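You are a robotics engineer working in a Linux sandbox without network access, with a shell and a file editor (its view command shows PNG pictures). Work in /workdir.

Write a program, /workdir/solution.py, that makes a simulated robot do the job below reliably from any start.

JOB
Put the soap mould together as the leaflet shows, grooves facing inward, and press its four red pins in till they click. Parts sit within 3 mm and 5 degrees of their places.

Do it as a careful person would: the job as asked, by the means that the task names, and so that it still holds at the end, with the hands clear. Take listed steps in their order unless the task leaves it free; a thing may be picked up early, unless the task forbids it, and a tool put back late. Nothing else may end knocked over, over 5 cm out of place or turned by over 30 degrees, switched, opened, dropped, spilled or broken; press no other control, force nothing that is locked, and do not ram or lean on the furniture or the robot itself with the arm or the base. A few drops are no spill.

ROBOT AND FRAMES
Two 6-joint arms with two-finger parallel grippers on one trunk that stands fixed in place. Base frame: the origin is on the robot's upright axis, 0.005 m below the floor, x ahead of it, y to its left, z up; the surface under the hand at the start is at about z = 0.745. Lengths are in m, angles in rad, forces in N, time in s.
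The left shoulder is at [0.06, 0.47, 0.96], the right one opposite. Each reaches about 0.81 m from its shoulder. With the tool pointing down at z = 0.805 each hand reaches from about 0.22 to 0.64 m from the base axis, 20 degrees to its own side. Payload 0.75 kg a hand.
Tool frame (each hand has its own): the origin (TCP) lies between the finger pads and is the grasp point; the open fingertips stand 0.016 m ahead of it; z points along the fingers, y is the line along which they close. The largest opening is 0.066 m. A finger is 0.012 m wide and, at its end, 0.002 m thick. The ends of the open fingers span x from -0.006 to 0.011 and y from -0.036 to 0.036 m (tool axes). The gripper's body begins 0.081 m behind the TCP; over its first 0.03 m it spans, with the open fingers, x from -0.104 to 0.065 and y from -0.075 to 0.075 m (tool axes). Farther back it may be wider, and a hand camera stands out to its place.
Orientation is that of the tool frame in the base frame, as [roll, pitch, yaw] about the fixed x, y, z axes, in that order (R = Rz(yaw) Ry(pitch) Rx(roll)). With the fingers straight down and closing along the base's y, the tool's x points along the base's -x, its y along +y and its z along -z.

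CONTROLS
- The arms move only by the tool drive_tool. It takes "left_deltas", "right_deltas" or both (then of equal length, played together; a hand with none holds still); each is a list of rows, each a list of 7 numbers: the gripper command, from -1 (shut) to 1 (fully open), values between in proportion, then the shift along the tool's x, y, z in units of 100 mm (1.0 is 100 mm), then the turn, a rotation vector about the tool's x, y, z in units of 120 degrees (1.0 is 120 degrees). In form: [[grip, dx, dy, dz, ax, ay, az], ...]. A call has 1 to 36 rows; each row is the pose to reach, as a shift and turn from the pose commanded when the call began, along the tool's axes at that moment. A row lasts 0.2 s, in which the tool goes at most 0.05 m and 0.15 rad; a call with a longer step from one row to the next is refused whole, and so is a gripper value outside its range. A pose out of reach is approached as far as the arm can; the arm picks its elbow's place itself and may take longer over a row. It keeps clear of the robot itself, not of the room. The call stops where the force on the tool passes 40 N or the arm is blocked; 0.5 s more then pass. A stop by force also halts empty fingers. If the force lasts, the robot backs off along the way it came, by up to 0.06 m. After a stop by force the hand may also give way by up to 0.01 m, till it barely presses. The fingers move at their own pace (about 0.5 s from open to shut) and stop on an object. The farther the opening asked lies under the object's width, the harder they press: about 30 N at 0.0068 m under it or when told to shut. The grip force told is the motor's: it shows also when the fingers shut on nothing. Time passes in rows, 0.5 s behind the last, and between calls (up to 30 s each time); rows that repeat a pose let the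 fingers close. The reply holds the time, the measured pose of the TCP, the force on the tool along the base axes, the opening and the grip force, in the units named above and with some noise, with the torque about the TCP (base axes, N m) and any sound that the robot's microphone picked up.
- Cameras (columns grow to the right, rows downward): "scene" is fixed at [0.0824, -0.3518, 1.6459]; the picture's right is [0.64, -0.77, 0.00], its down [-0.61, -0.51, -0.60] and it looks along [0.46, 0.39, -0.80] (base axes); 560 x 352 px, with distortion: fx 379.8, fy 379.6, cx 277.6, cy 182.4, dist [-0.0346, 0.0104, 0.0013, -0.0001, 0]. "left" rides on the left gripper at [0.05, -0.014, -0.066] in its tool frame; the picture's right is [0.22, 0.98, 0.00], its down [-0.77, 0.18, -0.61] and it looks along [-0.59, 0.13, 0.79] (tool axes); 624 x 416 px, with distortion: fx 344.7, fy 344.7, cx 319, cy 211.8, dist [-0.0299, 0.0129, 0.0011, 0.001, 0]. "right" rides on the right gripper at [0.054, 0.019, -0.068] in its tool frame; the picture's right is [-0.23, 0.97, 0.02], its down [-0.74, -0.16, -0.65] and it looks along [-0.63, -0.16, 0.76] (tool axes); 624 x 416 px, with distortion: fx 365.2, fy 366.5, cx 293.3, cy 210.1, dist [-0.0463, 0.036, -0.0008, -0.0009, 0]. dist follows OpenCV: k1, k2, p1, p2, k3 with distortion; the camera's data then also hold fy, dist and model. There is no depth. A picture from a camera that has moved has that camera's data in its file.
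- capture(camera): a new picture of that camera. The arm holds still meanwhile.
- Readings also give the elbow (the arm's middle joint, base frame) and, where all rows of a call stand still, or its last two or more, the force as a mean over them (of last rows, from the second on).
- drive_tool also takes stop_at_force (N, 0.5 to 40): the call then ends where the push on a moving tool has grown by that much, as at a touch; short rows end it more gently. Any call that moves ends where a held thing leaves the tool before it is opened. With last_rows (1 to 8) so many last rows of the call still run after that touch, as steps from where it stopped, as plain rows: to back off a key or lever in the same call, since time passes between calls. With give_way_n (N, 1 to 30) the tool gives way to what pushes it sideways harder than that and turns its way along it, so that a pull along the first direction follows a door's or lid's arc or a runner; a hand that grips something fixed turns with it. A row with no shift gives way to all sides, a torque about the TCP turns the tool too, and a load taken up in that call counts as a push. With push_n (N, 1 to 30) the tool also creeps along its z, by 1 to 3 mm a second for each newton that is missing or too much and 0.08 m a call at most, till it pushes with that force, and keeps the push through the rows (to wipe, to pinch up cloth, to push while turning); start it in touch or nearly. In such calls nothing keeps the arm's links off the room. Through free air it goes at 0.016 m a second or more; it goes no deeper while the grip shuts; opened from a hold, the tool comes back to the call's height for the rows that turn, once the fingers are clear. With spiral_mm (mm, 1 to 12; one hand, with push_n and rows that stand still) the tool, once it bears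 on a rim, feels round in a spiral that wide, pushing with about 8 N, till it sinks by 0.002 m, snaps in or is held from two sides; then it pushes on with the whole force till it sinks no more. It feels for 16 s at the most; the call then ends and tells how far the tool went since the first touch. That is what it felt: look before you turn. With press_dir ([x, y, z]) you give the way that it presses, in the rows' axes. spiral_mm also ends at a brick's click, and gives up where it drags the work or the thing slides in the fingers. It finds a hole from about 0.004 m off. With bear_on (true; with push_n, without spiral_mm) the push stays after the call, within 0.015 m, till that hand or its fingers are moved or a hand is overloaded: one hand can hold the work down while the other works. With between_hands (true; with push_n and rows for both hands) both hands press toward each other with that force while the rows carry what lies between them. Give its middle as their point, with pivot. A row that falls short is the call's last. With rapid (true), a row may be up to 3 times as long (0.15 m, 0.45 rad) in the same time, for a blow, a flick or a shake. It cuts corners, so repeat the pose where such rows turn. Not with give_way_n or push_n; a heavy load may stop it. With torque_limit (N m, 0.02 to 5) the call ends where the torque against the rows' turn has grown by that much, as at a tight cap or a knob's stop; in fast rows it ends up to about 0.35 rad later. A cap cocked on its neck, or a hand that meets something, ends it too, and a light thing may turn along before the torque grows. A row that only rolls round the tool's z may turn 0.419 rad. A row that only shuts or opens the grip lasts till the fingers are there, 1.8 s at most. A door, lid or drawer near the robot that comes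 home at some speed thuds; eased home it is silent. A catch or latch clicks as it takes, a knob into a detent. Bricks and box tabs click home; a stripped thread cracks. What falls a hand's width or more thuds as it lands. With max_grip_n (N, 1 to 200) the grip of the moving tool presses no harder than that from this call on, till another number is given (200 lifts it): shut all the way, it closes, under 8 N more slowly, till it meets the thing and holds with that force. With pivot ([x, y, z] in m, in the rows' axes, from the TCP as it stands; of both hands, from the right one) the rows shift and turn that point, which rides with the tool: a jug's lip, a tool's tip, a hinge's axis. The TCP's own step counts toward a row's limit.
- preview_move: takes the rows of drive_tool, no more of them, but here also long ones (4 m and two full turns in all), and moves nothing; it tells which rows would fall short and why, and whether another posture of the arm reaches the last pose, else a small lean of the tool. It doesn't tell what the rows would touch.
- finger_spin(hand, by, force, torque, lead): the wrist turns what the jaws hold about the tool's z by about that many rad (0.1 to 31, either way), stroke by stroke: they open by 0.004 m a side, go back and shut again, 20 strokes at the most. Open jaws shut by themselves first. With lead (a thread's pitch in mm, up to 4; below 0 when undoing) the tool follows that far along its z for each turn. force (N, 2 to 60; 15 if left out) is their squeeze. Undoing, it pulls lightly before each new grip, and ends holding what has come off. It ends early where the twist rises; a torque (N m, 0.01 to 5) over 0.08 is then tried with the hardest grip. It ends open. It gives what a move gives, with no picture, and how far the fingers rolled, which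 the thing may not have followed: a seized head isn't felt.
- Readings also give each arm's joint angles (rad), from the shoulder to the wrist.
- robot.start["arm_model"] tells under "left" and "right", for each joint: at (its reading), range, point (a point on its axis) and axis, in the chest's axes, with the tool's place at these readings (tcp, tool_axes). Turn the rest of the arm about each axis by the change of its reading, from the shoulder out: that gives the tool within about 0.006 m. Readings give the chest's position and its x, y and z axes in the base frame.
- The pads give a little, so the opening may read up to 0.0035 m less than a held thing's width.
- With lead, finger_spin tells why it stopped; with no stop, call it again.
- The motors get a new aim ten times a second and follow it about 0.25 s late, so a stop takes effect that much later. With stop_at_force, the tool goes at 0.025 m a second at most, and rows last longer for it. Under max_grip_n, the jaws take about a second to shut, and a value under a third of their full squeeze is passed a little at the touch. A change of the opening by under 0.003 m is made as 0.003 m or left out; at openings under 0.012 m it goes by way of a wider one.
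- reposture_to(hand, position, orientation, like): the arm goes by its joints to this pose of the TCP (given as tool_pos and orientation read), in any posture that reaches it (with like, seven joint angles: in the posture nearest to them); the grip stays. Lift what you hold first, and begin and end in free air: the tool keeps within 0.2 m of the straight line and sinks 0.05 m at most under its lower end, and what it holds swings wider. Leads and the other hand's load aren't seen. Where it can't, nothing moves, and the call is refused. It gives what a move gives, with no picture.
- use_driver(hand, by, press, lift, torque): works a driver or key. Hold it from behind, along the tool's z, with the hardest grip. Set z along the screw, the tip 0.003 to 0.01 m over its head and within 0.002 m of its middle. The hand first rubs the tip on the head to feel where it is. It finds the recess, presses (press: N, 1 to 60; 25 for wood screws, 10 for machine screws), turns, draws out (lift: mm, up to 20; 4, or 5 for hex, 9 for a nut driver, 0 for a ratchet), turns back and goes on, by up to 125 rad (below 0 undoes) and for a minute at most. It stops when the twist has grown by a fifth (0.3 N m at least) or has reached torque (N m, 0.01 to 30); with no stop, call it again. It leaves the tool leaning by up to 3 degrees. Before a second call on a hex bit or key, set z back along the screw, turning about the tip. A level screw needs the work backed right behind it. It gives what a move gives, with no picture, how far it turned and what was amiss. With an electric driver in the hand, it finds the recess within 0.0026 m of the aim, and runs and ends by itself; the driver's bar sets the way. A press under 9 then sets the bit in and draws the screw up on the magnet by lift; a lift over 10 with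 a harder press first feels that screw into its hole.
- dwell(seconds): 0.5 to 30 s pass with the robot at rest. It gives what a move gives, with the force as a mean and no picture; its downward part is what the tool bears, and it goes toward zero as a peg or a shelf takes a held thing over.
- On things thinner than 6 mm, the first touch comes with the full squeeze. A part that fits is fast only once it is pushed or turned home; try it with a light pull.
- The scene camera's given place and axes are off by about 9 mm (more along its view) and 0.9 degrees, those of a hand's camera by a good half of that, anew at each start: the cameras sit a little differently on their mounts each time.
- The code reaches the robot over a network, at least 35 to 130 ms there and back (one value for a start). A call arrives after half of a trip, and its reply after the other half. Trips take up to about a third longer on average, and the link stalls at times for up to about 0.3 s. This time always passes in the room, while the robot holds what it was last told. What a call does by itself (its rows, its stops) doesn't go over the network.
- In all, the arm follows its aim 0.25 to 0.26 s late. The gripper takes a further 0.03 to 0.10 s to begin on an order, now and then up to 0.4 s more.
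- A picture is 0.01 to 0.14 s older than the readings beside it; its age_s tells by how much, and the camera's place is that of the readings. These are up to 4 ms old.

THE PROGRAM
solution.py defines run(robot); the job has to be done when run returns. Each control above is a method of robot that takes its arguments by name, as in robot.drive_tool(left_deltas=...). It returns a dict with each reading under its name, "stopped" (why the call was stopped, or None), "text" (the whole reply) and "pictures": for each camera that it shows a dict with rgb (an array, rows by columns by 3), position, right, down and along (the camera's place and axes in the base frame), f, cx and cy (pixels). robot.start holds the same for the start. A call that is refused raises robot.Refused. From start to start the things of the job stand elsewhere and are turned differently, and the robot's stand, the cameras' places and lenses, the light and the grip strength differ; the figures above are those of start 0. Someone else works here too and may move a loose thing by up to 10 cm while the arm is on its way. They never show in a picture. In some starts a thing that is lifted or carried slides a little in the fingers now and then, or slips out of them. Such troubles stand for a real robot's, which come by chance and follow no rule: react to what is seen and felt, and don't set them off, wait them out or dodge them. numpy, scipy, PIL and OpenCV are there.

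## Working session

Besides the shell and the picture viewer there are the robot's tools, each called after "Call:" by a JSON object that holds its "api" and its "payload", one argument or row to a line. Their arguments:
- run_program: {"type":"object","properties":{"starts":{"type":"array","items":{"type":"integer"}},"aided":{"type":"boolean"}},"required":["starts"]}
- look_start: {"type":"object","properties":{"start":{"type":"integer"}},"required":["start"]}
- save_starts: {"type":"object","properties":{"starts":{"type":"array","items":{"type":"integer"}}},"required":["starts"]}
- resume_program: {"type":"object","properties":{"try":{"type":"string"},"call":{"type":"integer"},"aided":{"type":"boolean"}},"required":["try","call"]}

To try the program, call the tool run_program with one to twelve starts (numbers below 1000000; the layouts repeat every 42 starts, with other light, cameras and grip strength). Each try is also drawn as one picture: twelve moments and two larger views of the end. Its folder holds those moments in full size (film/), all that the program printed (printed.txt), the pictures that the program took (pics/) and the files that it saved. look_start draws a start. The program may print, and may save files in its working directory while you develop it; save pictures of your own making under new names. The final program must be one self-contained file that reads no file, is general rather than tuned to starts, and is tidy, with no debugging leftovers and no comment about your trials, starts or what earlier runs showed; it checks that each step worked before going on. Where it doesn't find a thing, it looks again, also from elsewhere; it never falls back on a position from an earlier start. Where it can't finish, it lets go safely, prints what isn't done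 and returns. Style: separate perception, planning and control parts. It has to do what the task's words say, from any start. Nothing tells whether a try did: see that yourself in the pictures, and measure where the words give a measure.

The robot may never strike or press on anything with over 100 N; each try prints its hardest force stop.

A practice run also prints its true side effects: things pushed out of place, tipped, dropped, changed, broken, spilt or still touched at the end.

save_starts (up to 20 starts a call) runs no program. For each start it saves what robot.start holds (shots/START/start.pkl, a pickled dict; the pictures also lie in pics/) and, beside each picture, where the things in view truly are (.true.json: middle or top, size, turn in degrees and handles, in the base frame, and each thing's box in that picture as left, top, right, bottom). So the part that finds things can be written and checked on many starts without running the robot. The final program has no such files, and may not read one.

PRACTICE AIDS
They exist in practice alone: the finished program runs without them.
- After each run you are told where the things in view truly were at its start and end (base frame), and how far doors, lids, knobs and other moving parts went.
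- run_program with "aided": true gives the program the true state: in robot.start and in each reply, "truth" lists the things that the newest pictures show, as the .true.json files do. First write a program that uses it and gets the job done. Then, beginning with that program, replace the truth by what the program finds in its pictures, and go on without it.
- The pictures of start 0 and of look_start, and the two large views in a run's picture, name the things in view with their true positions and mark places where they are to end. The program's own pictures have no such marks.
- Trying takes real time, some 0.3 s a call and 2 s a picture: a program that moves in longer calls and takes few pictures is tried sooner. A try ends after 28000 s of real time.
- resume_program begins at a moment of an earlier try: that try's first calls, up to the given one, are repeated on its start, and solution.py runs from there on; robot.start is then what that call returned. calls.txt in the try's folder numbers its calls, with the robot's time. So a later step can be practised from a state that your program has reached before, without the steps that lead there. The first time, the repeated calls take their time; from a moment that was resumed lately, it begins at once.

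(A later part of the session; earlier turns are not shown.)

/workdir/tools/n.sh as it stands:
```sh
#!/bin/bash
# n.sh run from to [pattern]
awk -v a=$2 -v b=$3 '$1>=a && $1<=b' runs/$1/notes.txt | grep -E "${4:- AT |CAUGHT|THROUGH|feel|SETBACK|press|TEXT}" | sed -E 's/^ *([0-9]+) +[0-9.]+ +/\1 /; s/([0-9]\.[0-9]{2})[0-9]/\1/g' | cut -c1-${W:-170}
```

```bash
cd /workdir && W=130 tools/n.sh 024_start13 500 720 ' AT |CAUGHT|THROUGH|mould' | sed -E 's/mould [0-9.]+ \[[^]]*\]/  walls/' | awk '/walls/{w=$0; sub(/^[0-9]+ +walls/,"",w); next} {print $0, ($2=="AT"? w:"")}' | grep -v CAUGHT | cut -c1-150 | head -60
```

```text
508 AT 43.31 [-2.5 6.8 82.9 -2.5 5.6 82.0 -2.3 5.0 82.4] push -0.62  [-1.4 -0.5 -1.4 -3.2] [-0.0 -3.0 -0.0 0.5] [0.6 -0.4 0.6 -0.9]
511 AT 43.31 [0.8 -0.5 56.1 0.8 -0.4 55.7 0.9 -0.9 55.9] push 0.62  [-1.5 -0.5 -1.5 -3.3] [0.1 -3.3 0.1 0.6] [0.6 -0.4 0.6 -0.9]
516 AT 43.31 [1.2 0.3 46.6 1.2 0.2 46.0 1.3 -0.2 46.3] push -0.34  [-1.5 -0.4 -1.5 -3.4] [0.1 -3.4 0.1 0.8] [0.6 -0.4 0.6 -0.9]
522 AT 43.31 [-0.8 0.1 45.7 -0.8 0.4 44.1 -0.5 0.6 44.9] push 0.66  [-1.5 -0.4 -1.5 -3.4] [0.1 -3.4 0.0 0.8] [0.6 -0.4 0.6 -0.9]
527 AT 43.31 [-0.4 -0.0 45.9 -0.4 0.7 44.0 -0.0 0.7 45.0] push 0.14  [-1.5 -0.4 -1.6 -3.4] [0.0 -3.3 -0.0 0.7] [0.6 -0.4 0.6 -0.9]
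531 AT 43.31 [-0.4 0.2 47.6 -0.4 0.9 45.2 0.1 1.2 46.4] push 1.11  [-1.6 -0.4 -1.6 -3.5] [-0.0 -3.4 -0.1 0.6] [0.6 -0.4 0.6 -0.9]
535 AT 43.31 [-1.2 0.3 41.5 -1.2 0.0 37.9 -0.4 0.8 39.7] push -0.41  [-1.5 -0.4 -1.5 -3.5] [-0.0 -3.4 -0.0 0.6] [0.6 -0.4 0.6 -0.9]
535 THROUGH short wall 0 (41.8, 'long wall') attempt 0 
541 AT 21.03 [0.7 -0.2 25.2 0.7 -0.1 21.5 1.4 0.6 23.3] push 0.93  [-1.5 -0.3 -1.5 -3.5] [0.0 -3.2 0.0 0.6] [0.6 -0.4 0.6 -0.9]
545 AT 21.03 [0.2 -0.1 24.4 0.2 -0.4 23.6 0.3 0.8 24.0] push 0.24  [-1.6 -0.3 -1.6 -3.4] [-0.1 -3.0 -0.1 0.6] [0.6 -0.4 0.6 -0.9]
549 AT 21.03 [0.1 -0.1 22.5 0.1 0.2 21.5 0.3 1.0 22.0] push 6.97  [-1.7 -0.3 -1.7 -3.2] [-0.1 -3.3 -0.1 0.6] [0.6 -0.4 0.6 -0.9]
559 AT 21.03 [0.2 0.1 22.5 0.2 0.3 21.5 0.4 0.9 22.0] push 2.62  [-1.8 -0.4 -1.8 -3.3] [0.1 -3.4 0.0 0.5] [0.6 -0.4 0.6 -0.9]
569 AT 21.03 [-0.1 -0.0 22.5 -0.1 0.2 21.5 0.1 0.9 22.0] push 4.30  [-2.0 -0.4 -2.0 -2.9] [0.1 -3.5 0.1 0.5] [0.6 -0.4 0.6 -0.9]
572 AT 21.03 [-0.4 -0.1 25.8 -0.4 0.8 25.7 -0.3 0.4 25.8] push -6.99  [-2.0 -0.4 -2.0 -2.7] [0.2 -3.5 0.1 0.4] [0.6 -0.4 0.6 -0.9]
576 AT 21.03 [-0.0 -0.3 22.4 -0.0 0.4 23.6 -0.3 -0.9 23.0] push -0.75  [-2.2 -0.5 -2.2 -2.6] [0.2 -3.5 0.1 0.4] [0.6 -0.4 0.6 -0.9]
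579 AT 21.03 [0.2 0.2 22.6 0.2 0.8 21.8 0.4 -0.6 22.2] push 2.44  [-2.3 -0.5 -2.3 -2.5] [0.2 -3.6 0.2 0.5] [0.6 -0.4 0.6 -0.9]
589 AT 21.03 [1.6 -0.3 22.4 1.6 1.0 21.3 1.8 -0.6 21.9] push 4.25  [-2.3 -0.6 -2.3 -2.5] [0.4 -4.9 0.4 0.3] [0.6 -0.4 0.6 -0.9]
599 AT 21.03 [2.3 -0.3 22.5 2.3 0.7 21.6 2.5 -1.0 22.0] push 2.24  [-2.4 -0.6 -2.4 -2.4] [0.6 -5.2 0.5 0.3] [0.6 -0.4 0.6 -0.9]
602 AT 21.03 [-1.4 -2.3 24.3 -1.5 -0.3 22.8 -1.1 -1.2 23.5] push -7.57  [-2.1 -0.5 -2.1 -3.0] [-0.1 -3.7 -0.2 0.2] [0.6 -0.4 0.6 -0.9]
604 AT 21.03 [-0.3 -1.6 25.0 -0.3 -0.2 24.3 -0.1 -0.8 24.7] push -7.57  [-1.7 -0.5 -1.7 -3.4] [-0.5 -2.8 -0.5 0.3] [0.6 -0.4 0.6 -0.9]
610 AT 21.03 [-1.4 -0.5 22.4 -1.4 0.7 21.5 -1.2 -0.6 21.9] push -6.01  [-1.9 -0.5 -1.9 -3.6] [-0.3 -2.6 -0.3 0.0] [0.6 -0.4 0.6 -0.9]
614 AT 21.03 [0.4 -0.4 22.7 0.4 0.6 24.3 0.0 -0.9 23.5] push -3.20  [-2.0 -0.5 -2.0 -3.5] [-0.6 -2.7 -0.6 0.1] [0.6 -0.4 0.6 -0.9]
618 AT 21.03 [1.0 0.0 22.5 1.0 1.0 21.8 1.1 -1.0 22.1] push 4.12  [-1.9 -0.4 -1.9 -3.6] [-0.7 -2.8 -0.7 0.1] [0.6 -0.4 0.6 -0.9]
628 AT 21.03 [0.6 0.0 22.6 0.5 0.7 21.5 0.8 -1.0 22.0] push 2.81  [-1.8 -0.5 -1.8 -4.6] [-0.8 -2.8 -0.8 -0.0] [0.6 -0.4 0.6 -0.9]
638 AT 21.03 [0.2 0.0 22.5 0.2 0.8 21.7 0.4 -0.6 22.0] push 4.28  [-1.7 -0.4 -1.8 -4.6] [-0.8 -2.7 -0.8 -0.1] [0.6 -0.4 0.6 -0.9]
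641 AT 21.03 [-1.8 -0.8 24.5 -1.8 0.3 23.3 -1.6 -0.4 23.9] push -7.69  [-1.5 -0.3 -1.5 -4.1] [-1.1 -2.1 -1.1 -0.2] [0.6 -0.4 0.6 -0.9]
643 AT 21.03 [-2.0 -1.3 24.9 -2.0 -0.3 23.9 -1.8 -1.0 24.4] push -7.69  [-1.3 -0.2 -1.3 -3.9] [-1.2 -1.8 -1.2 -0.2] [0.6 -0.4 0.6 -0.9]
648 AT 21.03 [-0.8 0.4 23.4 -0.8 -0.3 22.1 -0.6 0.3 22.7] push 0.16  [-1.5 -0.1 -1.6 -3.4] [-0.7 -1.7 -0.7 -0.3] [0.6 -0.4 0.6 -0.9]
651 AT 21.03 [-0.4 -0.5 23.3 -0.4 -0.4 21.8 -0.1 -0.0 22.6] push -1.26  [-1.8 -0.1 -1.8 -3.0] [-0.5 -1.7 -0.5 -0.4] [0.6 -0.4 0.6 -0.9]
656 AT 21.03 [1.8 -0.3 22.4 1.8 -0.7 19.4 2.4 -0.4 20.9] push 3.58  [-1.8 -0.1 -1.8 -2.8] [-0.4 -1.7 -0.4 -0.4] [0.6 -0.4 0.6 -0.9]
660 AT 21.03 [1.9 -0.3 23.1 1.5 -0.5 9.6 4.5 -0.1 16.3] push 2.67  [-1.8 -0.2 -1.8 -3.4] [-0.5 -1.4 -0.5 -0.4] [0.6 -0.4 0.6 -0.9]
670 AT 21.03 [0.3 0.4 23.1 -0.1 -0.7 9.7 2.8 0.2 16.3] push -0.95  [-1.9 -0.1 -1.9 -3.0] [-0.4 -0.0 -0.4 -0.4] [0.6 -0.4 0.6 -0.9]
673 AT 21.03 [-0.3 -3.6 26.6 -0.4 -1.2 20.7 0.8 -2.0 23.6] push -6.70  [-1.9 -0.2 -1.9 -3.1] [-0.9 0.8 -0.9 -0.3] [0.6 -0.4 0.6 -0.9]
675 AT 21.03 [0.5 -3.3 26.6 0.4 -0.7 21.1 1.5 -1.4 23.8] push -6.70  [-1.8 -0.2 -1.9 -3.2] [-1.2 1.1 -1.2 -0.3] [0.6 -0.4 0.6 -0.9]
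682 AT 21.03 [-0.9 -0.3 22.6 -0.9 0.1 22.5 -0.9 -1.3 22.5] push -5.77  [-1.8 -0.3 -1.8 -3.4] [-1.0 0.8 -1.0 -0.7] [0.6 -0.4 0.6 -0.9]
685 AT 21.03 [-1.1 -0.1 23.2 -1.1 0.3 23.5 -1.1 -1.0 23.4] push -4.36  [-1.8 -0.3 -1.8 -3.4] [-1.2 -0.0 -1.2 -0.8] [0.6 -0.4 0.6 -0.9]
692 AT 21.03 [-0.7 0.1 24.3 -0.7 0.1 24.7 -0.8 -0.8 24.5] push -4.93  [-1.7 -0.3 -1.7 -2.8] [-0.8 0.2 -0.8 -0.9] [0.6 -0.4 0.6 -0.9]
696 AT 21.03 [0.1 -0.6 16.3 -0.0 0.1 22.0 -1.1 -1.4 19.1] push 2.96  [-1.6 -0.3 -1.6 -2.7] [-0.9 0.0 -0.9 -1.0] [0.6 -0.4 0.6 -0.9]
704 AT 21.03 [-0.3 1.1 15.6 -0.4 -0.1 22.0 -1.6 -0.6 18.7] push 1.69  [-1.7 -0.3 -1.7 -2.8] [-0.8 0.1 -0.8 -1.0] [0.6 -0.4 0.6 -0.9]
714 AT 21.03 [0.1 5.1 13.1 -0.1 0.3 22.1 -1.8 1.8 17.6] push 2.23  [-1.7 -0.1 -1.7 -1.7] [-0.2 -0.9 -0.2 -1.2] [0.6 -0.4 0.6 -0.9]
717 AT 21.03 [-1.7 1.2 25.3 -1.7 0.2 25.4 -1.7 0.7 25.4] push -7.69  [-1.8 -0.0 -1.8 -1.8] [0.9 -0.8 0.9 -1.4] [0.6 -0.4 0.6 -0.9]
```

```bash
cd /workdir && cat > tools/at.sh <<'E'
#!/bin/bash
# at.sh run from to : AT lines with the walls' misses
W=140 tools/n.sh $1 $2 $3 ' AT |THROUGH|SETBACK| mould' | sed -E 's/mould [0-9.]+ \[[^]]*\]/  walls/' | awk '/ walls/{w=$0; sub(/^[0-9]+ +walls/,"",w); next} {print $0, ($2=="AT"? w:"")}' | sed -E 's/ AT ([0-9]+)\.[0-9]+/ \1/; s/push (-?[0-9]+\.[0-9])[0-9]*/p\1/' | cut -c1-${W2:-135}
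E
chmod +x tools/at.sh; tools/at.sh 024_start13 718 952 | head -48
```

```text
722 21 [-0.7 0.7 22.0 -0.7 0.4 23.5 -1.0 0.1 22.8] p1.1  [-1.8 0.1 -1.8 -0.9] [1.4 -1.0 1.4 -1.3] [0.6 -0.4 0.6 -0.9]
729 21 [0.2 -0.6 23.2 0.2 -1.2 22.0 0.5 -0.9 22.6] p-2.5  [-1.8 0.2 -1.9 -0.7] [1.7 -1.4 1.7 -1.2] [0.6 -0.4 0.6 -0.9]
734 21 [0.6 0.1 24.3 0.6 -0.4 22.6 0.9 -0.2 23.4] p-1.9  [-1.9 0.2 -1.9 -0.4] [1.9 -1.3 1.9 -1.2] [0.6 -0.4 0.6 -0.9]
738 21 [1.0 0.6 23.2 0.8 0.4 15.3 2.5 0.0 19.2] p2.9  [-1.9 0.2 -1.9 -0.4] [1.8 -1.8 1.8 -1.0] [0.6 -0.4 0.6 -0.9]
743 21 [0.4 1.0 23.2 0.2 0.7 15.2 1.9 0.4 19.2] p0.0  [-2.0 0.2 -2.0 -0.7] [1.9 -1.7 1.9 -1.0] [0.6 -0.4 0.6 -0.9]
748 21 [-1.3 0.6 22.2 -1.5 0.1 13.2 0.5 0.1 17.6] p-1.3  [-2.1 0.2 -2.1 -0.6] [2.0 0.1 2.0 -0.8] [0.6 -0.4 0.6 -0.9]
751 21 [-2.3 -1.1 25.7 -2.4 0.1 23.5 -1.9 -0.4 24.6] p-7.3  [-2.1 0.2 -2.1 -0.9] [1.7 0.3 1.7 -0.9] [0.6 -0.4 0.6 -0.9]
755 21 [-0.7 -1.4 21.7 -0.7 -1.3 21.9 -0.7 -1.2 21.8] p0.3  [-2.1 0.3 -2.1 -0.9] [2.0 0.4 2.0 -1.0] [0.6 -0.4 0.6 -0.9]
760 21 [-0.5 -0.5 21.6 -0.5 -1.1 22.0 -0.6 -0.7 21.8] p1.0  [-2.2 0.3 -2.2 -0.7] [2.6 0.3 2.6 -1.1] [0.6 -0.4 0.6 -0.9]
767 21 [-0.3 -0.0 22.1 -0.3 -1.2 22.2 -0.3 -0.5 22.1] p0.9  [-2.3 0.3 -2.3 -0.4] [3.2 -0.0 3.2 -1.2] [0.6 -0.4 0.6 -0.9]
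770 21 [0.0 0.2 22.3 0.0 -1.2 22.5 -0.0 -0.3 22.4] p0.6  [-2.4 0.3 -2.4 -0.3] [3.9 -0.4 3.9 -1.2] [0.6 -0.4 0.6 -0.9]
773 21 [0.3 -0.1 19.1 0.3 -1.2 19.5 0.2 -0.5 19.3] p1.7  [-2.5 0.3 -2.5 -0.2] [4.3 -0.4 4.3 -1.2] [0.6 -0.4 0.6 -0.9]
773 THROUGH short wall 0 (20.29999999999997, 'long wall') attempt 6 
778 4 [-0.0 0.2 7.9 -0.1 4.0 10.4 -0.5 1.5 9.2] p2.8  [-2.5 0.2 -2.5 -0.8] [3.5 0.3 3.5 -0.9] [0.6 -0.4 0.6 -0.9]
784 4 [-0.4 -0.0 6.2 -0.4 1.2 7.1 -0.5 -0.2 6.6] p1.6  [-2.5 0.2 -2.5 -1.1] [2.7 0.6 2.7 -0.6] [0.6 -0.4 0.6 -0.9]
789 4 [-0.3 -0.1 6.4 -0.3 1.8 7.2 -0.4 -0.0 6.8] p-0.6  [-2.5 0.1 -2.5 -1.2] [1.4 0.5 1.4 -0.2] [0.6 -0.4 0.6 -0.9]
793 4 [-0.5 0.1 6.2 -0.5 0.9 6.6 -0.6 -0.4 6.4] p-0.0  [-2.5 0.0 -2.5 -1.3] [0.4 0.5 0.4 0.0] [0.6 -0.4 0.6 -0.9]
797 4 [-0.2 0.9 3.8 -0.2 1.0 6.0 -0.6 -0.5 4.9] p7.1  [-2.5 -0.0 -2.5 -1.3] [-0.4 0.4 -0.4 0.2] [0.6 -0.4 0.6 -0.9]
800 4 [-0.6 -1.6 7.9 -0.6 -1.5 5.7 -0.2 -1.0 6.8] p-7.7  [-2.5 -0.1 -2.5 -1.4] [-0.9 0.7 -0.9 0.2] [0.6 -0.4 0.6 -0.9]
802 4 [-0.6 -1.4 8.1 -0.6 -1.3 5.7 -0.1 -0.6 6.9] p-7.7  [-2.5 -0.1 -2.5 -1.5] [-1.2 0.9 -1.2 0.2] [0.6 -0.4 0.6 -0.9]
806 4 [-0.4 0.3 6.3 -0.4 -0.1 7.0 -0.6 -0.3 6.6] p-1.4  [-2.5 -0.1 -2.5 -1.3] [-1.2 0.5 -1.2 0.1] [0.6 -0.4 0.6 -0.9]
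810 4 [-0.1 1.0 3.4 -0.1 1.0 4.8 -0.4 -0.1 4.1] p5.8  [-2.5 -0.1 -2.5 -1.1] [-1.2 0.4 -1.2 0.1] [0.6 -0.4 0.6 -0.9]
813 4 [-0.6 -0.8 9.5 -0.6 -0.9 8.7 -0.5 -0.7 9.1] p-8.3  [-2.5 -0.1 -2.5 -1.3] [-1.3 0.4 -1.3 -0.1] [0.6 -0.4 0.6 -0.9]
818 4 [0.3 0.8 4.9 0.3 1.3 5.0 0.3 0.5 4.9] p0.7  [-2.5 -0.1 -2.5 -0.8] [-1.2 0.0 -1.2 -0.2] [0.6 -0.4 0.6 -0.9]
823 4 [0.4 1.0 4.9 0.4 1.1 5.0 0.4 0.3 5.0] p-0.6  [-2.5 -0.0 -2.5 -0.6] [-1.1 -0.1 -1.1 -0.2] [0.6 -0.4 0.6 -0.9]
826 4 [0.3 0.7 5.4 0.3 0.5 5.6 0.2 0.3 5.5] p-0.4  [-2.5 -0.0 -2.5 -0.6] [-1.2 -0.2 -1.2 -0.2] [0.6 -0.4 0.6 -0.9]
829 4 [0.2 1.8 4.2 0.2 1.8 5.4 0.0 1.4 4.8] p4.3  [-2.5 -0.0 -2.5 -0.4] [-1.0 -0.3 -1.0 -0.3] [0.6 -0.4 0.6 -0.9]
832 4 [0.4 0.2 11.5 0.4 1.6 10.6 0.6 1.2 11.1] p-7.5  [-2.5 -0.0 -2.5 -0.5] [-0.5 -0.1 -0.5 -0.6] [0.6 -0.4 0.6 -0.9]
837 4 [-0.1 0.9 6.4 -0.1 1.6 7.3 -0.3 1.0 6.9] p1.2  [-2.5 -0.1 -2.5 -0.5] [-0.5 0.1 -0.6 -0.6] [0.6 -0.4 0.6 -0.9]
844 4 [-0.2 0.9 6.2 -0.2 1.5 7.1 -0.4 1.0 6.7] p2.4  [-2.5 -0.1 -2.5 -0.6] [-0.6 0.2 -0.6 -0.7] [0.6 -0.4 0.6 -0.9]
851 4 [-0.3 0.8 6.1 -0.3 1.2 7.1 -0.5 1.0 6.6] p0.9  [-2.5 -0.1 -2.5 -0.8] [-0.7 0.3 -0.7 -0.8] [0.6 -0.4 0.6 -0.9]
855 4 [-0.3 1.5 2.7 -0.3 1.7 4.4 -0.7 1.0 3.5] p3.4  [-2.5 -0.2 -2.5 -0.9] [-1.0 0.5 -1.1 -0.6] [0.6 -0.4 0.6 -0.9]
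858 4 [-1.0 1.2 7.3 -1.0 0.4 6.7 -0.9 1.1 7.0] p-9.1  [-2.5 -0.1 -2.5 -0.2] [-1.2 1.1 -1.2 -0.5] [0.6 -0.4 0.6 -0.9]
860 4 [-1.0 1.5 7.4 -1.0 0.7 6.8 -0.8 1.7 7.1] p-9.1  [-2.5 -0.0 -2.5 0.1] [-1.3 1.5 -1.3 -0.5] [0.6 -0.4 0.6 -0.9]
863 4 [-0.7 0.6 8.1 -0.7 0.0 6.3 -0.3 1.5 7.2] p-6.8  [-2.5 -0.2 -2.5 -0.8] [-1.4 1.1 -1.4 -0.6] [0.6 -0.4 0.6 -0.9]
868 4 [-0.0 2.0 2.4 -0.1 2.3 5.9 -0.8 1.8 4.2] p4.9  [-2.5 -0.1 -2.5 -0.7] [-1.3 0.6 -1.3 -0.6] [0.6 -0.4 0.6 -0.9]
871 4 [-1.2 1.8 8.3 -1.2 1.1 8.7 -1.2 1.9 8.5] p-9.9  [-2.5 -0.0 -2.5 0.2] [-1.1 1.4 -1.1 -0.5] [0.6 -0.4 0.6 -0.9]
877 4 [-0.8 2.2 5.6 -0.8 1.7 9.0 -1.5 2.0 7.3] p-4.3  [-2.5 -0.1 -2.5 -0.3] [-1.2 1.3 -1.3 -0.5] [0.6 -0.4 0.6 -0.9]
884 4 [-0.7 1.8 3.1 -0.8 1.5 8.3 -1.8 1.8 5.7] p-2.7  [-2.5 -0.2 -2.5 -1.2] [-1.5 1.4 -1.5 -0.4] [0.6 -0.4 0.6 -0.9]
891 4 [0.3 2.3 5.0 0.3 2.2 9.3 -0.5 1.5 7.1] p-3.4  [-2.5 -0.2 -2.5 -1.0] [-1.5 0.9 -1.5 -0.3] [0.6 -0.4 0.6 -0.9]
898 4 [-0.6 2.2 5.5 -0.6 1.9 8.3 -1.1 1.5 6.9] p-7.6  [-2.5 -0.2 -2.5 -1.3] [-1.5 0.9 -1.5 -0.3] [0.6 -0.4 0.6 -0.9]
902 4 [-0.4 3.1 2.8 -0.4 3.0 6.6 -1.2 1.5 4.6] p2.5  [-2.5 -0.3 -2.5 -1.2] [-1.7 0.8 -1.7 -0.1] [0.6 -0.4 0.6 -0.9]
905 4 [-1.0 1.8 8.1 -1.0 1.7 6.4 -0.7 1.3 7.3] p-9.7  [-2.5 -0.2 -2.5 -0.0] [-1.6 1.4 -1.6 0.0] [0.6 -0.4 0.6 -0.9]
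907 4 [-1.0 2.8 8.3 -1.0 2.4 6.9 -0.7 2.0 7.6] p-9.7  [-2.5 -0.2 -2.5 0.6] [-1.5 1.5 -1.5 0.0] [0.6 -0.4 0.6 -0.9]
914 4 [-0.5 2.2 3.8 -0.5 2.6 7.2 -1.2 1.1 5.5] p-3.0  [-2.5 -0.5 -2.5 -0.7] [-1.7 1.4 -1.7 0.2] [0.6 -0.4 0.6 -0.9]
921 4 [-0.6 2.2 3.2 -0.7 2.3 7.3 -1.5 1.0 5.2] p-5.5  [-2.5 -0.5 -2.5 -1.4] [-1.8 1.6 -1.8 0.3] [0.6 -0.4 0.6 -0.9]
928 4 [-1.0 1.9 4.9 -1.0 2.2 7.5 -1.5 1.6 6.2] p-2.1  [-2.5 -0.5 -2.5 -1.3] [-1.8 1.8 -1.8 0.4] [0.6 -0.4 0.6 -0.9]
934 4 [-1.0 1.8 2.0 -1.0 1.8 1.0 -0.8 1.4 1.5] p-0.9  [-2.5 -0.6 -2.5 -1.6] [-1.9 1.5 -1.9 0.4] [0.6 -0.4 0.6 -0.9]
```

```bash
cd /workdir && python - <<'E'
import glob,re,collections
st=collections.defaultdict(list)
for f in sorted(glob.glob('runs/02[2-4]_*/notes.txt')):
    n=0
    for l in open(f):
        if 'CAUGHT' in l:n+=1
        m=re.search(r'THROUGH (.*?) \d \((\d+)\.\d*, .*attempt (\d+)',l)
        if m:st[m[1],m[2]].append(f'{m[3]}/{n}');n=0
        if 'SETBACK' in l:n=0
for k,v in st.items():print(k,dict(collections.Counter(v)))
E
grep -h "PLACED long wall" runs/024_*/notes.txt | awk '$1<300' | sed -E 's/ +/ /g' | cut -d' ' -f2,7-14 | sed -E 's/([0-9]\.[0-9])[0-9]*/\1/g' | head -40 | paste - - 
```

```text
('pin', '51') {'0/0': 36, '0/1': 2, '2/2': 1}
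('long wall', '3') {'0/0': 22, '1/0': 2, '2/0': 1}
('short wall', '41') {'0/0': 17, '0/1': 2, '1/2': 1}
('short wall', '20') {'0/0': 14, '3/6': 1, '6/12': 1, '1/2': 1, '1/4': 1}
('short wall', '3') {'1/0': 4, '0/0': 13, '6/0': 1}
('long divider', '37') {'0/1': 5, '0/0': 10, '0/2': 1}
('short divider', '37') {'0/0': 13, '1/2': 3, '0/2': 2, '1/3': 1, '0/1': 1}
('short divider', '17') {'0/0': 18, '0/1': 2}
167 0 False [-0.2 -1.4 -0.5 -0.2 -2.7 -0.4	197 0 True [-0.2 -0.3 0.0 -0.2 -1.5 0.1
249 1 True [-0.0 -1.6 0.4 -0.0 -0.2 0.4	144 0 True [0.3 -0.1 0.1 0.3 -0.1 0.1
186 1 True [0.6 0.2 0.4 0.6 -0.4 0.4	185 0 True [-0.1 1.5 0.3 -0.1 0.7 0.1
243 1 True [0.1 -0.9 0.2 0.1 -0.9 0.3	119 0 True [0.3 -0.4 -0.1 0.3 0.4 -0.1
133 0 True [-0.1 -0.3 0.5 -0.1 0.5 0.4	167 1 True [1.0 -0.5 0.4 1.0 0.1 0.6
122 0 True [0.5 0.3 0.3 0.5 0.3 0.1	165 1 True [0.2 -0.1 0.5 0.2 -0.0 0.3
161 0 True [-0.3 -0.0 -0.4 -0.3 0.2 0.3	221 1 True [1.5 0.4 0.5 1.5 0.8 0.1
158 0 True [-0.5 -0.4 0.1 -0.5 0.6 0.3	198 1 True [-0.0 -0.6 -0.1 -0.0 -0.4 0.5
124 0 True [0.9 -1.0 0.2 0.9 -0.9 -0.2	175 1 True [-0.4 0.2 0.0 -0.4 0.4 0.3
138 0 True [-0.4 -0.1 0.2 -0.4 -0.3 -0.1	178 1 True [-0.0 -0.9 0.5 -0.1 0.6 0.8
129 0 True [-0.2 -0.6 -0.1 -0.2 -0.3 -0.3	195 1 True [-0.8 -0.7 -0.3 -0.8 -0.6 -0.4
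194 0 True [-0.0 -0.1 -0.2 -0.0 0.0 -0.3	254 1 True [0.0 -0.4 0.1 0.0 0.1 0.5
```

```bash
cd /workdir && cat src/e_*.py
```

```text
# ==================================================================================================
# Perception: finding things on the table, and calibrating the arms
# ==================================================================================================

WORKSPACE = np.array([[0.16, -0.72], [0.86, 0.72]])  # the part of the table that the arms can reach


class TopView:
    """A level plane laid out as a grid, with x along its rows."""

    def __init__(self, height, step, area=WORKSPACE):
        self.height, self.step, self.corner = height, step, area[0]
        xs, ys = (np.arange(low, high, step) for low, high in area.T)
        self.points = grid(xs, ys, [height]).reshape(len(xs), len(ys), 3).swapaxes(0, 1)

    def layers(self, views, image_of):
        """Each view's image laid on the plane, and where it shows the plane at all."""
        for view in views:
            pixels = view.project(self.points)[0].astype(np.float32)
            yield cv2.remap(image_of(view), pixels, None, cv2.INTER_LINEAR), view.shows(pixels)

    def blend(self, views, image_of, doubt=1e-3):
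        total, count = 0, doubt
        for layer, shows in self.layers(views, image_of):
            shows = shows.reshape(shows.shape + (1,) * (layer.ndim - 2))
            total, count = total + layer * shows, count + shows
        return (total / count).astype(np.float32)

    def likeness(self, views, material):
        return self.blend(views, lambda view: view.likeness(material), doubt=0.3)

    def on_table(self, bench):
        inside = np.zeros(self.points.shape[:2], np.uint8)
        cv2.fillConvexPoly(inside, np.int32((bench.outline - self.corner) / self.step), 1)
        return cv2.dilate(inside, np.ones((int(0.03 / self.step),) * 2)) > 0

    def vacant(self, bench):
        """Where the plane lies outside the things that are known."""
        known = [part for part in bench.resting if part.kind != "holder"]
        return np.all([part.distance(self.points) > 0.002 for part in known], 0)

    def scan(self, layer, template, yaws, count=1, spacing=0.01):
        """The best (score, pose) pairs for a template, which scores means of the layer over boxes."""
        rows, columns = layer.shape[:2]
        finds = []
        for yaw in yaws:
            spin = turn("z", -yaw)[:2, :2]
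            corners = grid((0, columns), (0, rows)) @ spin.T
            start, size = corners.min(0), np.ptp(corners, axis=0).astype(int)
            turned = cv2.warpAffine(layer, np.c_[spin, -start], tuple(size))

            def mean(size_x, size_y, x=0.0, y=0.0):
                box = tuple(int(side / self.step / 2) * 2 + 1 for side in (size_x, size_y))
                return np.roll(cv2.blur(turned, box), (-round(y / self.step), -round(x / self.step)), (0, 1))

            score = template(mean)
            for _ in range(min(count, 6)):
                _, best, _, (u, v) = cv2.minMaxLoc(score)
                x, y = ((u, v) + start) @ spin * self.step + self.corner
                finds.append((best, shift(x, y, self.height) @ turn("z", yaw)))
                along, across = int(0.1 / self.step), int(spacing / self.step)
                score[max(v - across, 0):v + across + 1, max(u - along, 0):u + along] = -np.inf
        kept = []
        for score, pose in sorted(finds, key=lambda find: -find[0]):
            apart = (inverse(other) @ pose for _, other in kept)
            if len(kept) < count and not any(abs(d[0, 3]) < 0.1 and abs(d[1, 3]) < spacing
                                             and abs(d[1, 0]) < 0.25 for d in apart):
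                kept.append((score, pose))
        return kept


def find_base(views, table):
    """The base's rough pose: a white rectangle in a wooden border."""
    (board_x, board_y, height), (liner_x, liner_y, _) = np.array([BOARD, LINER]) * MM

    def template(mean):
        inside, scores = mean(0.85 * liner_x, 0.85 * liner_y), []
        for sign in (-1, 1):
            for border in (mean(0.025, liner_y, x=sign * (board_x + liner_x) / 4),
                           mean(liner_x, 0.025, y=sign * (board_y + liner_y) / 4)):
                step = border - inside
                scores.append(np.minimum(step[..., 1] + step[..., 2], 3 * step[..., 1]))
                scores.append(0.5 - step[..., 0])
        return np.min(scores, 0) + 0.5 * np.mean(scores[::2], 0) - 2 * length(inside[..., 1:])

    top = TopView(table + height, 0.004, WORKSPACE * [1, 0.6])
    layer = top.blend(views, lambda view: tone(view.rgb))
    score, pose = top.scan(layer, template, np.arange(-180, 0, 3) * DEG)[0]
    note("base", score, pose[:3, 3] / MM)  #DBG
    return Part("base", shift(z=-height) @ pose, 1.0) if score > 0.5 else None


def sight_base(view, base, reach):
    """Places a camera by the base alone; gives the weights of its twist, or None if it fails."""
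    steps = span(reach, 0.008)
    spins = grid(steps, steps, span(0.6 * reach, 0.025))
    twists = np.array([np.r_[0, 0, depth, spin] for depth in span(0.1 * reach, 0.016) for spin in spins])
    twists = (twists.reshape(-1, 3) @ view.pose[:3, :3].T).reshape(-1, 6)
    radius = int(1.3 * reach * view.focal[0])
    view.pose = nudge(view.pose, -best_twist([view], [base], [base], twists, view.pose[:3, 3], radius, 4))
    result = fit([view], [base], fixed=[base], passes=WIDE, slack=(0.01, 0.04))
    view.quality = result.quality()  #DBG
    if result.quality() < 0.45:
        return None
    covariance = np.linalg.inv(0.1 * result.information + np.eye(6)) + spread(0.25 * MM, 0.001)
    return np.linalg.cholesky(np.linalg.inv(covariance)).T


def adjust_arms(arms, base, sightings):
    """Fits the arms' errors and the base's pose and scale to the sightings; gives their misfits."""
    views, weights = zip(*sightings)
    seen = inverse(base.pose) @ np.array([view.pose for view in views])
    seen[:, :3, 3] /= base.scale
    joints, home, trust = np.array([view.joints for view in views]), base.pose, np.ones((len(views), 1))
    spreads = np.r_[np.tile(ERROR_SPREAD, len(arms)), 0.1, 0.1, 0.1, 0.3, 0.04]

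    def misfits(values):
        *errors, x, y, z, yaw, growth = values * spreads
        base.pose, base.scale = nudge(home, (x, y, z, 0, 0, yaw)), 1 + growth
        reckoned = np.empty_like(seen)
        for arm, own in zip(arms, np.reshape(errors, (len(arms), -1))):
            arm.set_errors(own)
            taken = [view.arm is arm for view in views]
            reckoned[taken] = arm.camera(joints[taken])
        measured = base.pose @ frame(seen[:, :3, :3], seen[:, :3, 3] * base.scale)
        return np.einsum("nij,nj->ni", weights, offset(reckoned, measured))

    values = np.concatenate([arm.errors for arm in arms] + [[0, 0, 0, 0, base.scale - 1]]) / spreads
    for tolerance in (100, 30, 10, 5, 4, 4):
        values = least_squares(lambda v: np.r_[(trust * misfits(v)).ravel(), v], values, max_nfev=4).x
        misfit = length(misfits(values))
        trust = (1 + (misfit[:, None] / tolerance) ** 2) ** -0.5
    return misfit


def calibrate(arms, base, views):
    """Calibrates the arms on pictures of the bare base; gives the views that bear it out."""
    agreeing = []
    for reach in (0.15, 0.05, 0.01):
        for view in views:
            view.reckon()
        sightings = [(view, sight_base(view, base, reach)) for view in views]
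        sightings = [(view, weights) for view, weights in sightings if weights is not None]
        if sightings:
            misfit = adjust_arms(arms, base, sightings)
            agreeing = [view for (view, _), miss in zip(sightings, misfit) if miss < 6]
            note("cal", len(views), len(sightings), len(agreeing), np.median(misfit), base.scale)  #DBG
    for view in views:
        view.reckon()
    return agreeing


def find_outline(views, table):
    """The outline of the mat that covers the table."""
    top = TopView(table, 0.005, WORKSPACE + [[-0.1, 0], [0.1, 0]])
    mat = cv2.morphologyEx(np.uint8(top.likeness(views, "mat") > 0.5), cv2.MORPH_OPEN, np.ones((5, 5)))
    patches = cv2.connectedComponents(cv2.dilate(mat, np.ones((7, 7))))[1] * mat
    large = np.bincount(patches.ravel())[patches] > 1500
    return cv2.convexHull(top.points[(mat > 0) & large][:, :2].astype(np.float32))


def find_fence(outline):
    """The table's right end, along which the room's wall runs, as an outward normal and a distance."""
    normals = turn("z", np.arange(-115, -64) * DEG)[:, :3, 0]
    distances = (outline.reshape(-1, 2) @ normals[:, :2].T).max(0)
    nearest = np.argmin(distances - normals @ [0.5, -0.3, 0])
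    return normals[nearest], max(distances[nearest], normals[nearest] @ [0.3, -0.57, 0])


def find_leaflet(views, bench):
    """The leaflet, by its foot: a long line behind the base with white beyond it and none before."""
    def template(mean):
        return np.minimum(*[mean(0.18, 0.02, x, 0.012) - mean(0.18, 0.02, x, -0.012) for x in (-0.1, 0.1)])

    top = TopView(bench.table, 0.005, WORKSPACE + [[0.3, 0], [0.1, 0]])
    layer = top.likeness(views, "white") * (bench.base.distance(top.points) > 0.005)
    score, pose = top.scan(layer, template, np.arange(-130, -49, 2.5) * DEG)[0]
    note("leaflet", score)  #DBG
    foot = pose if score > 0.15 else bench.base.pose @ shift(y=0.14)
    return Part("leaflet", foot @ turn("x", -LEAFLET_LEAN) @ shift(y=LEAFLET[1] / 2 * MM), 1.0)


def closest_views(views, part, count):
    """The views that show most of a part."""
    points = apply(part.pose, part.balls()[:, :3])
    worth = [(view.shows(pixels) * (depth > 0.03) / length(points - view.pose[:3, 3])).mean()
             for view in views for pixels, depth in [view.project(points)]]
    return [views[k] for k in np.argsort(worth)[::-1][:count] if worth[k] > 0]


def try_pose(views, parts, scene, covariance, twists=None):
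    """Fits a guess at the pose of some parts, leaving the views as they are; gives its quality."""
    poses, pose = [view.pose for view in views], parts[0].pose
    if twists is not None:
        move_together(parts, nudge(pose, best_twist(views, parts, scene, twists, pose[:3, 3], 24)))
    quality = fit(views, scene, [(parts, covariance)]).quality()
    for view, pose in zip(views, poses):
        view.pose = pose
    return quality


def sliding_twists(pose, along, across, yaw):
    """Level twists of a pose: all combinations of some steps along it, across it and round it."""
    steps = grid(along, across, [0], [0], [0], yaw)
    steps[:, :2] = steps[:, :2] @ turn("z", yaw_of(pose))[:2, :2].T
    return steps


def lacking(bench, kind):
    return len(SEATS.get(kind, [None])) - sum(part.kind == kind for part in bench.parts)


def adopt(bench, guesses, least):
    """Takes on the best of some (quality, part) guesses, as far as they are lacking and have room."""
    note("guesses", guesses[0][1].kind if guesses else "", np.sort([q for q, _ in guesses])[::-1][:12] * 100)  #DBG
    for quality, part in sorted(guesses, key=lambda guess: -guess[0]):
        solids = [other for other in bench.resting if other.kind not in ("holder", "leaflet")]
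        overlap, part.quality = -0.4 * min(part.size.min(), 0.012), quality
        if quality > least and lacking(bench, part.kind) and min(map(part.gap_to, solids)) > overlap:
            bench.parts.append(part)


def guess_bars(views, bench, kind, floor=0.0, rolls=(0,)):
    """Guesses at walls, dividers or the block, resting on a floor and rolled about their length."""
    count = lacking(bench, kind)
    if not count:
        return []
    scale, shape = bench.base.scale, SHAPES[kind]
    centring = shift(z=-shape.high[2] * scale / 2)
    size_x, size_y, size_z = np.abs(apply(turn("x", rolls[0]), shape.high - shape.low)) * scale

    def template(mean):
        flanks = [mean(size_x, 0.004, y=sign * (size_y / 2 + 0.004)) for sign in (-1, 1)]
        ends = [mean(0.016, size_y, x=sign * (size_x / 2 + 0.012)) for sign in (-1, 1)]
        return mean(size_x, 0.8 * size_y) - 0.4 * sum(flanks) - 0.1 * sum(ends)

    top = TopView(bench.table + floor + size_z, 0.002)
    layer = top.likeness(views, list(COLOURS)[shape.materials[0]]) * top.vacant(bench)
    layer *= bench.base.distance(top.points - [0, 0, size_z - 0.004]) > 0.003
    layer[~top.on_table(bench)] = 0.5  # so that the table's border doesn't pass for a bar
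    guesses = []
    for score, pose in top.scan(layer, template, np.arange(0, 180, 1.5) * DEG, count + 6):
        near = closest_views(views, Part(kind, pose @ centring @ centring, scale), 5)
        twists = sliding_twists(pose, span(0.016, 0.002), span(0.003, 0.001), span(1.2 * DEG, 0.4 * DEG))
        for slide in (0, -0.03, 0.03) if score > 0.15 and near else ():
            parts = [Part(kind, pose @ shift(slide, 0, -size_z / 2) @ turn("z", flip) @ turn("x", roll) @ centring, scale)
                     for roll in rolls for flip in ((0, np.pi) if "wall" in kind else (0,))]
            qualities = [try_pose(near, [part], bench.parts, part_spread(part), twists) for part in parts]
            guesses += zip(qualities, parts)
            if max(qualities) > 0.6:
                break
    return guesses


def part_spread(part):
    """How unsure the pose of a part is that has just been found, or was left alone for a while."""
    if part.kind == "pin":
        lying = abs(part.pose[2, 2] - PIN_SLOPE) < 0.02
        return flat_spread(0.004, 0.15, 0.3 * MM if lying else 1 * MM, 0.004 if lying else 0.05)
    return flat_spread(0.003, 0.02, 0.3 * MM, 0.01 if "divider" in part.kind else 0.002)


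def find_heads(views, bench, heights, count):
    """The reddest small spots at some heights over the table."""
    tops, heads = [TopView(bench.table + height, 0.004) for height in heights], []
    layers = [top.likeness(views, "red") for top in tops]
    redness = np.array([(cv2.GaussianBlur(layer, (0, 0), 1.3) - cv2.GaussianBlur(layer, (0, 0), 5))
                        * top.vacant(bench) * top.on_table(bench) for top, layer in zip(tops, layers)])
    points = np.array([top.points for top in tops])
    while len(heads) < count and redness.max() > 0.2:
        heads.append(points.reshape(-1, 3)[redness.argmax()])
        apart = points - heads[-1]
        redness[length(apart[..., :2]) < 0.016 + 0.3 * np.abs(apart[..., 2])] = 0
    return heads


def guess_shafts(views, bench, head, slopes):
    """(quality, pin) pairs for a head, with the shaft in the directions that fit best."""
    scale = bench.base.scale
    to_point = shift(z=(HEAD_LENGTH / 2 - PIN_LENGTH) * MM * scale)
    pins = [Part("pin", shift(*head) @ turn("z", yaw) @ turn("y", np.pi / 2 - slope) @ to_point, scale)
            for yaw, slope in grid(np.arange(0, 360, 8) * DEG, slopes)]
    near = closest_views(views, pins[0], 4)
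    pins.sort(key=lambda pin: -edge_mark(near, pin))
    doubt = spread(0.003, 0.1) if len(slopes) > 1 else part_spread(pins[0])
    return [(try_pose(near, [pin], bench.parts, doubt) - 0.05 * (len(slopes) > 1), pin) for pin in pins[:3]]


def guess_pins(views, bench):
    """Guesses at pins that lie flat on the table, or lean on something, or lie on it."""
    count, guesses = lacking(bench, "pin"), []
    for head in find_heads(views, bench, [HEAD_RADIUS * MM * bench.base.scale], 2 * count):
        guesses += guess_shafts(views, bench, head, [PIN_SLOPE])
    for head in find_heads(views, bench, np.arange(10, 80, 10) * MM, 2 * count):
        steepest = np.arcsin(min((head[2] - bench.table) / (PIN_LENGTH - HEAD_LENGTH / 2) / MM, 1))
        if steepest > 0.25:
            guesses += guess_shafts(views, bench, head, np.linspace(0, steepest, int(steepest / 0.3) + 2))
    return guesses


def edge_mark(views, part, scene=()):
    """A quick rating of how well a part's outline lies near edges in the pictures."""
    traces = trace_all(views, [part], scene, 4)
    return sum(trace.match(2.5)[1].sum() for trace in traces) / (sum(t.weight.sum() for t in traces) + 30)


def place_holder(views, bench):
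    """The holder, which stands crosswise under the middles of the upright dividers, if there are any."""
    dividers = [part for part in bench.loose if "divider" in part.kind and part.pose[2, 2] > 0.9]
    if not dividers:
        return []
    x, y, _ = np.mean([part.middle for part in dividers], 0)
    pose = shift(x, y, bench.table) @ turn("z", yaw_of(dividers[0].pose) + np.pi / 2)
    holders = [Part("holder", pose @ shift(slide), bench.base.scale)
               for slide in span(0.014 * (6 - len(dividers)), 0.014)]
    return [max(holders, key=lambda holder: edge_mark(closest_views(views, holder, 4), holder, dividers))]


def find_stock(views, bench):
    """Finds all the loose things anew: first those that stand as they should, then any that lie."""
    bench.parts = [part for part in bench.parts if part not in bench.loose]
    review_mould(views, bench)
    walls, dividers = ("long wall", "short wall"), ("long divider", "short divider")

    def seek(kinds, floor=0.0, rolls=(0,)):
        adopt(bench, [guess for kind in kinds for guess in guess_bars(views, bench, kind, floor, rolls)], 0.35)

    seek(walls)
    seek(dividers, floor=HOLDER_FLOOR * MM)
    bench.parts += place_holder(views, bench)
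    seek(["block"], rolls=(0, np.pi / 2))
    seek(walls + dividers, rolls=(np.pi / 2, -np.pi / 2))
    seek(walls, rolls=(np.pi,))
    adopt(bench, guess_pins(views, bench), 0.3)
```

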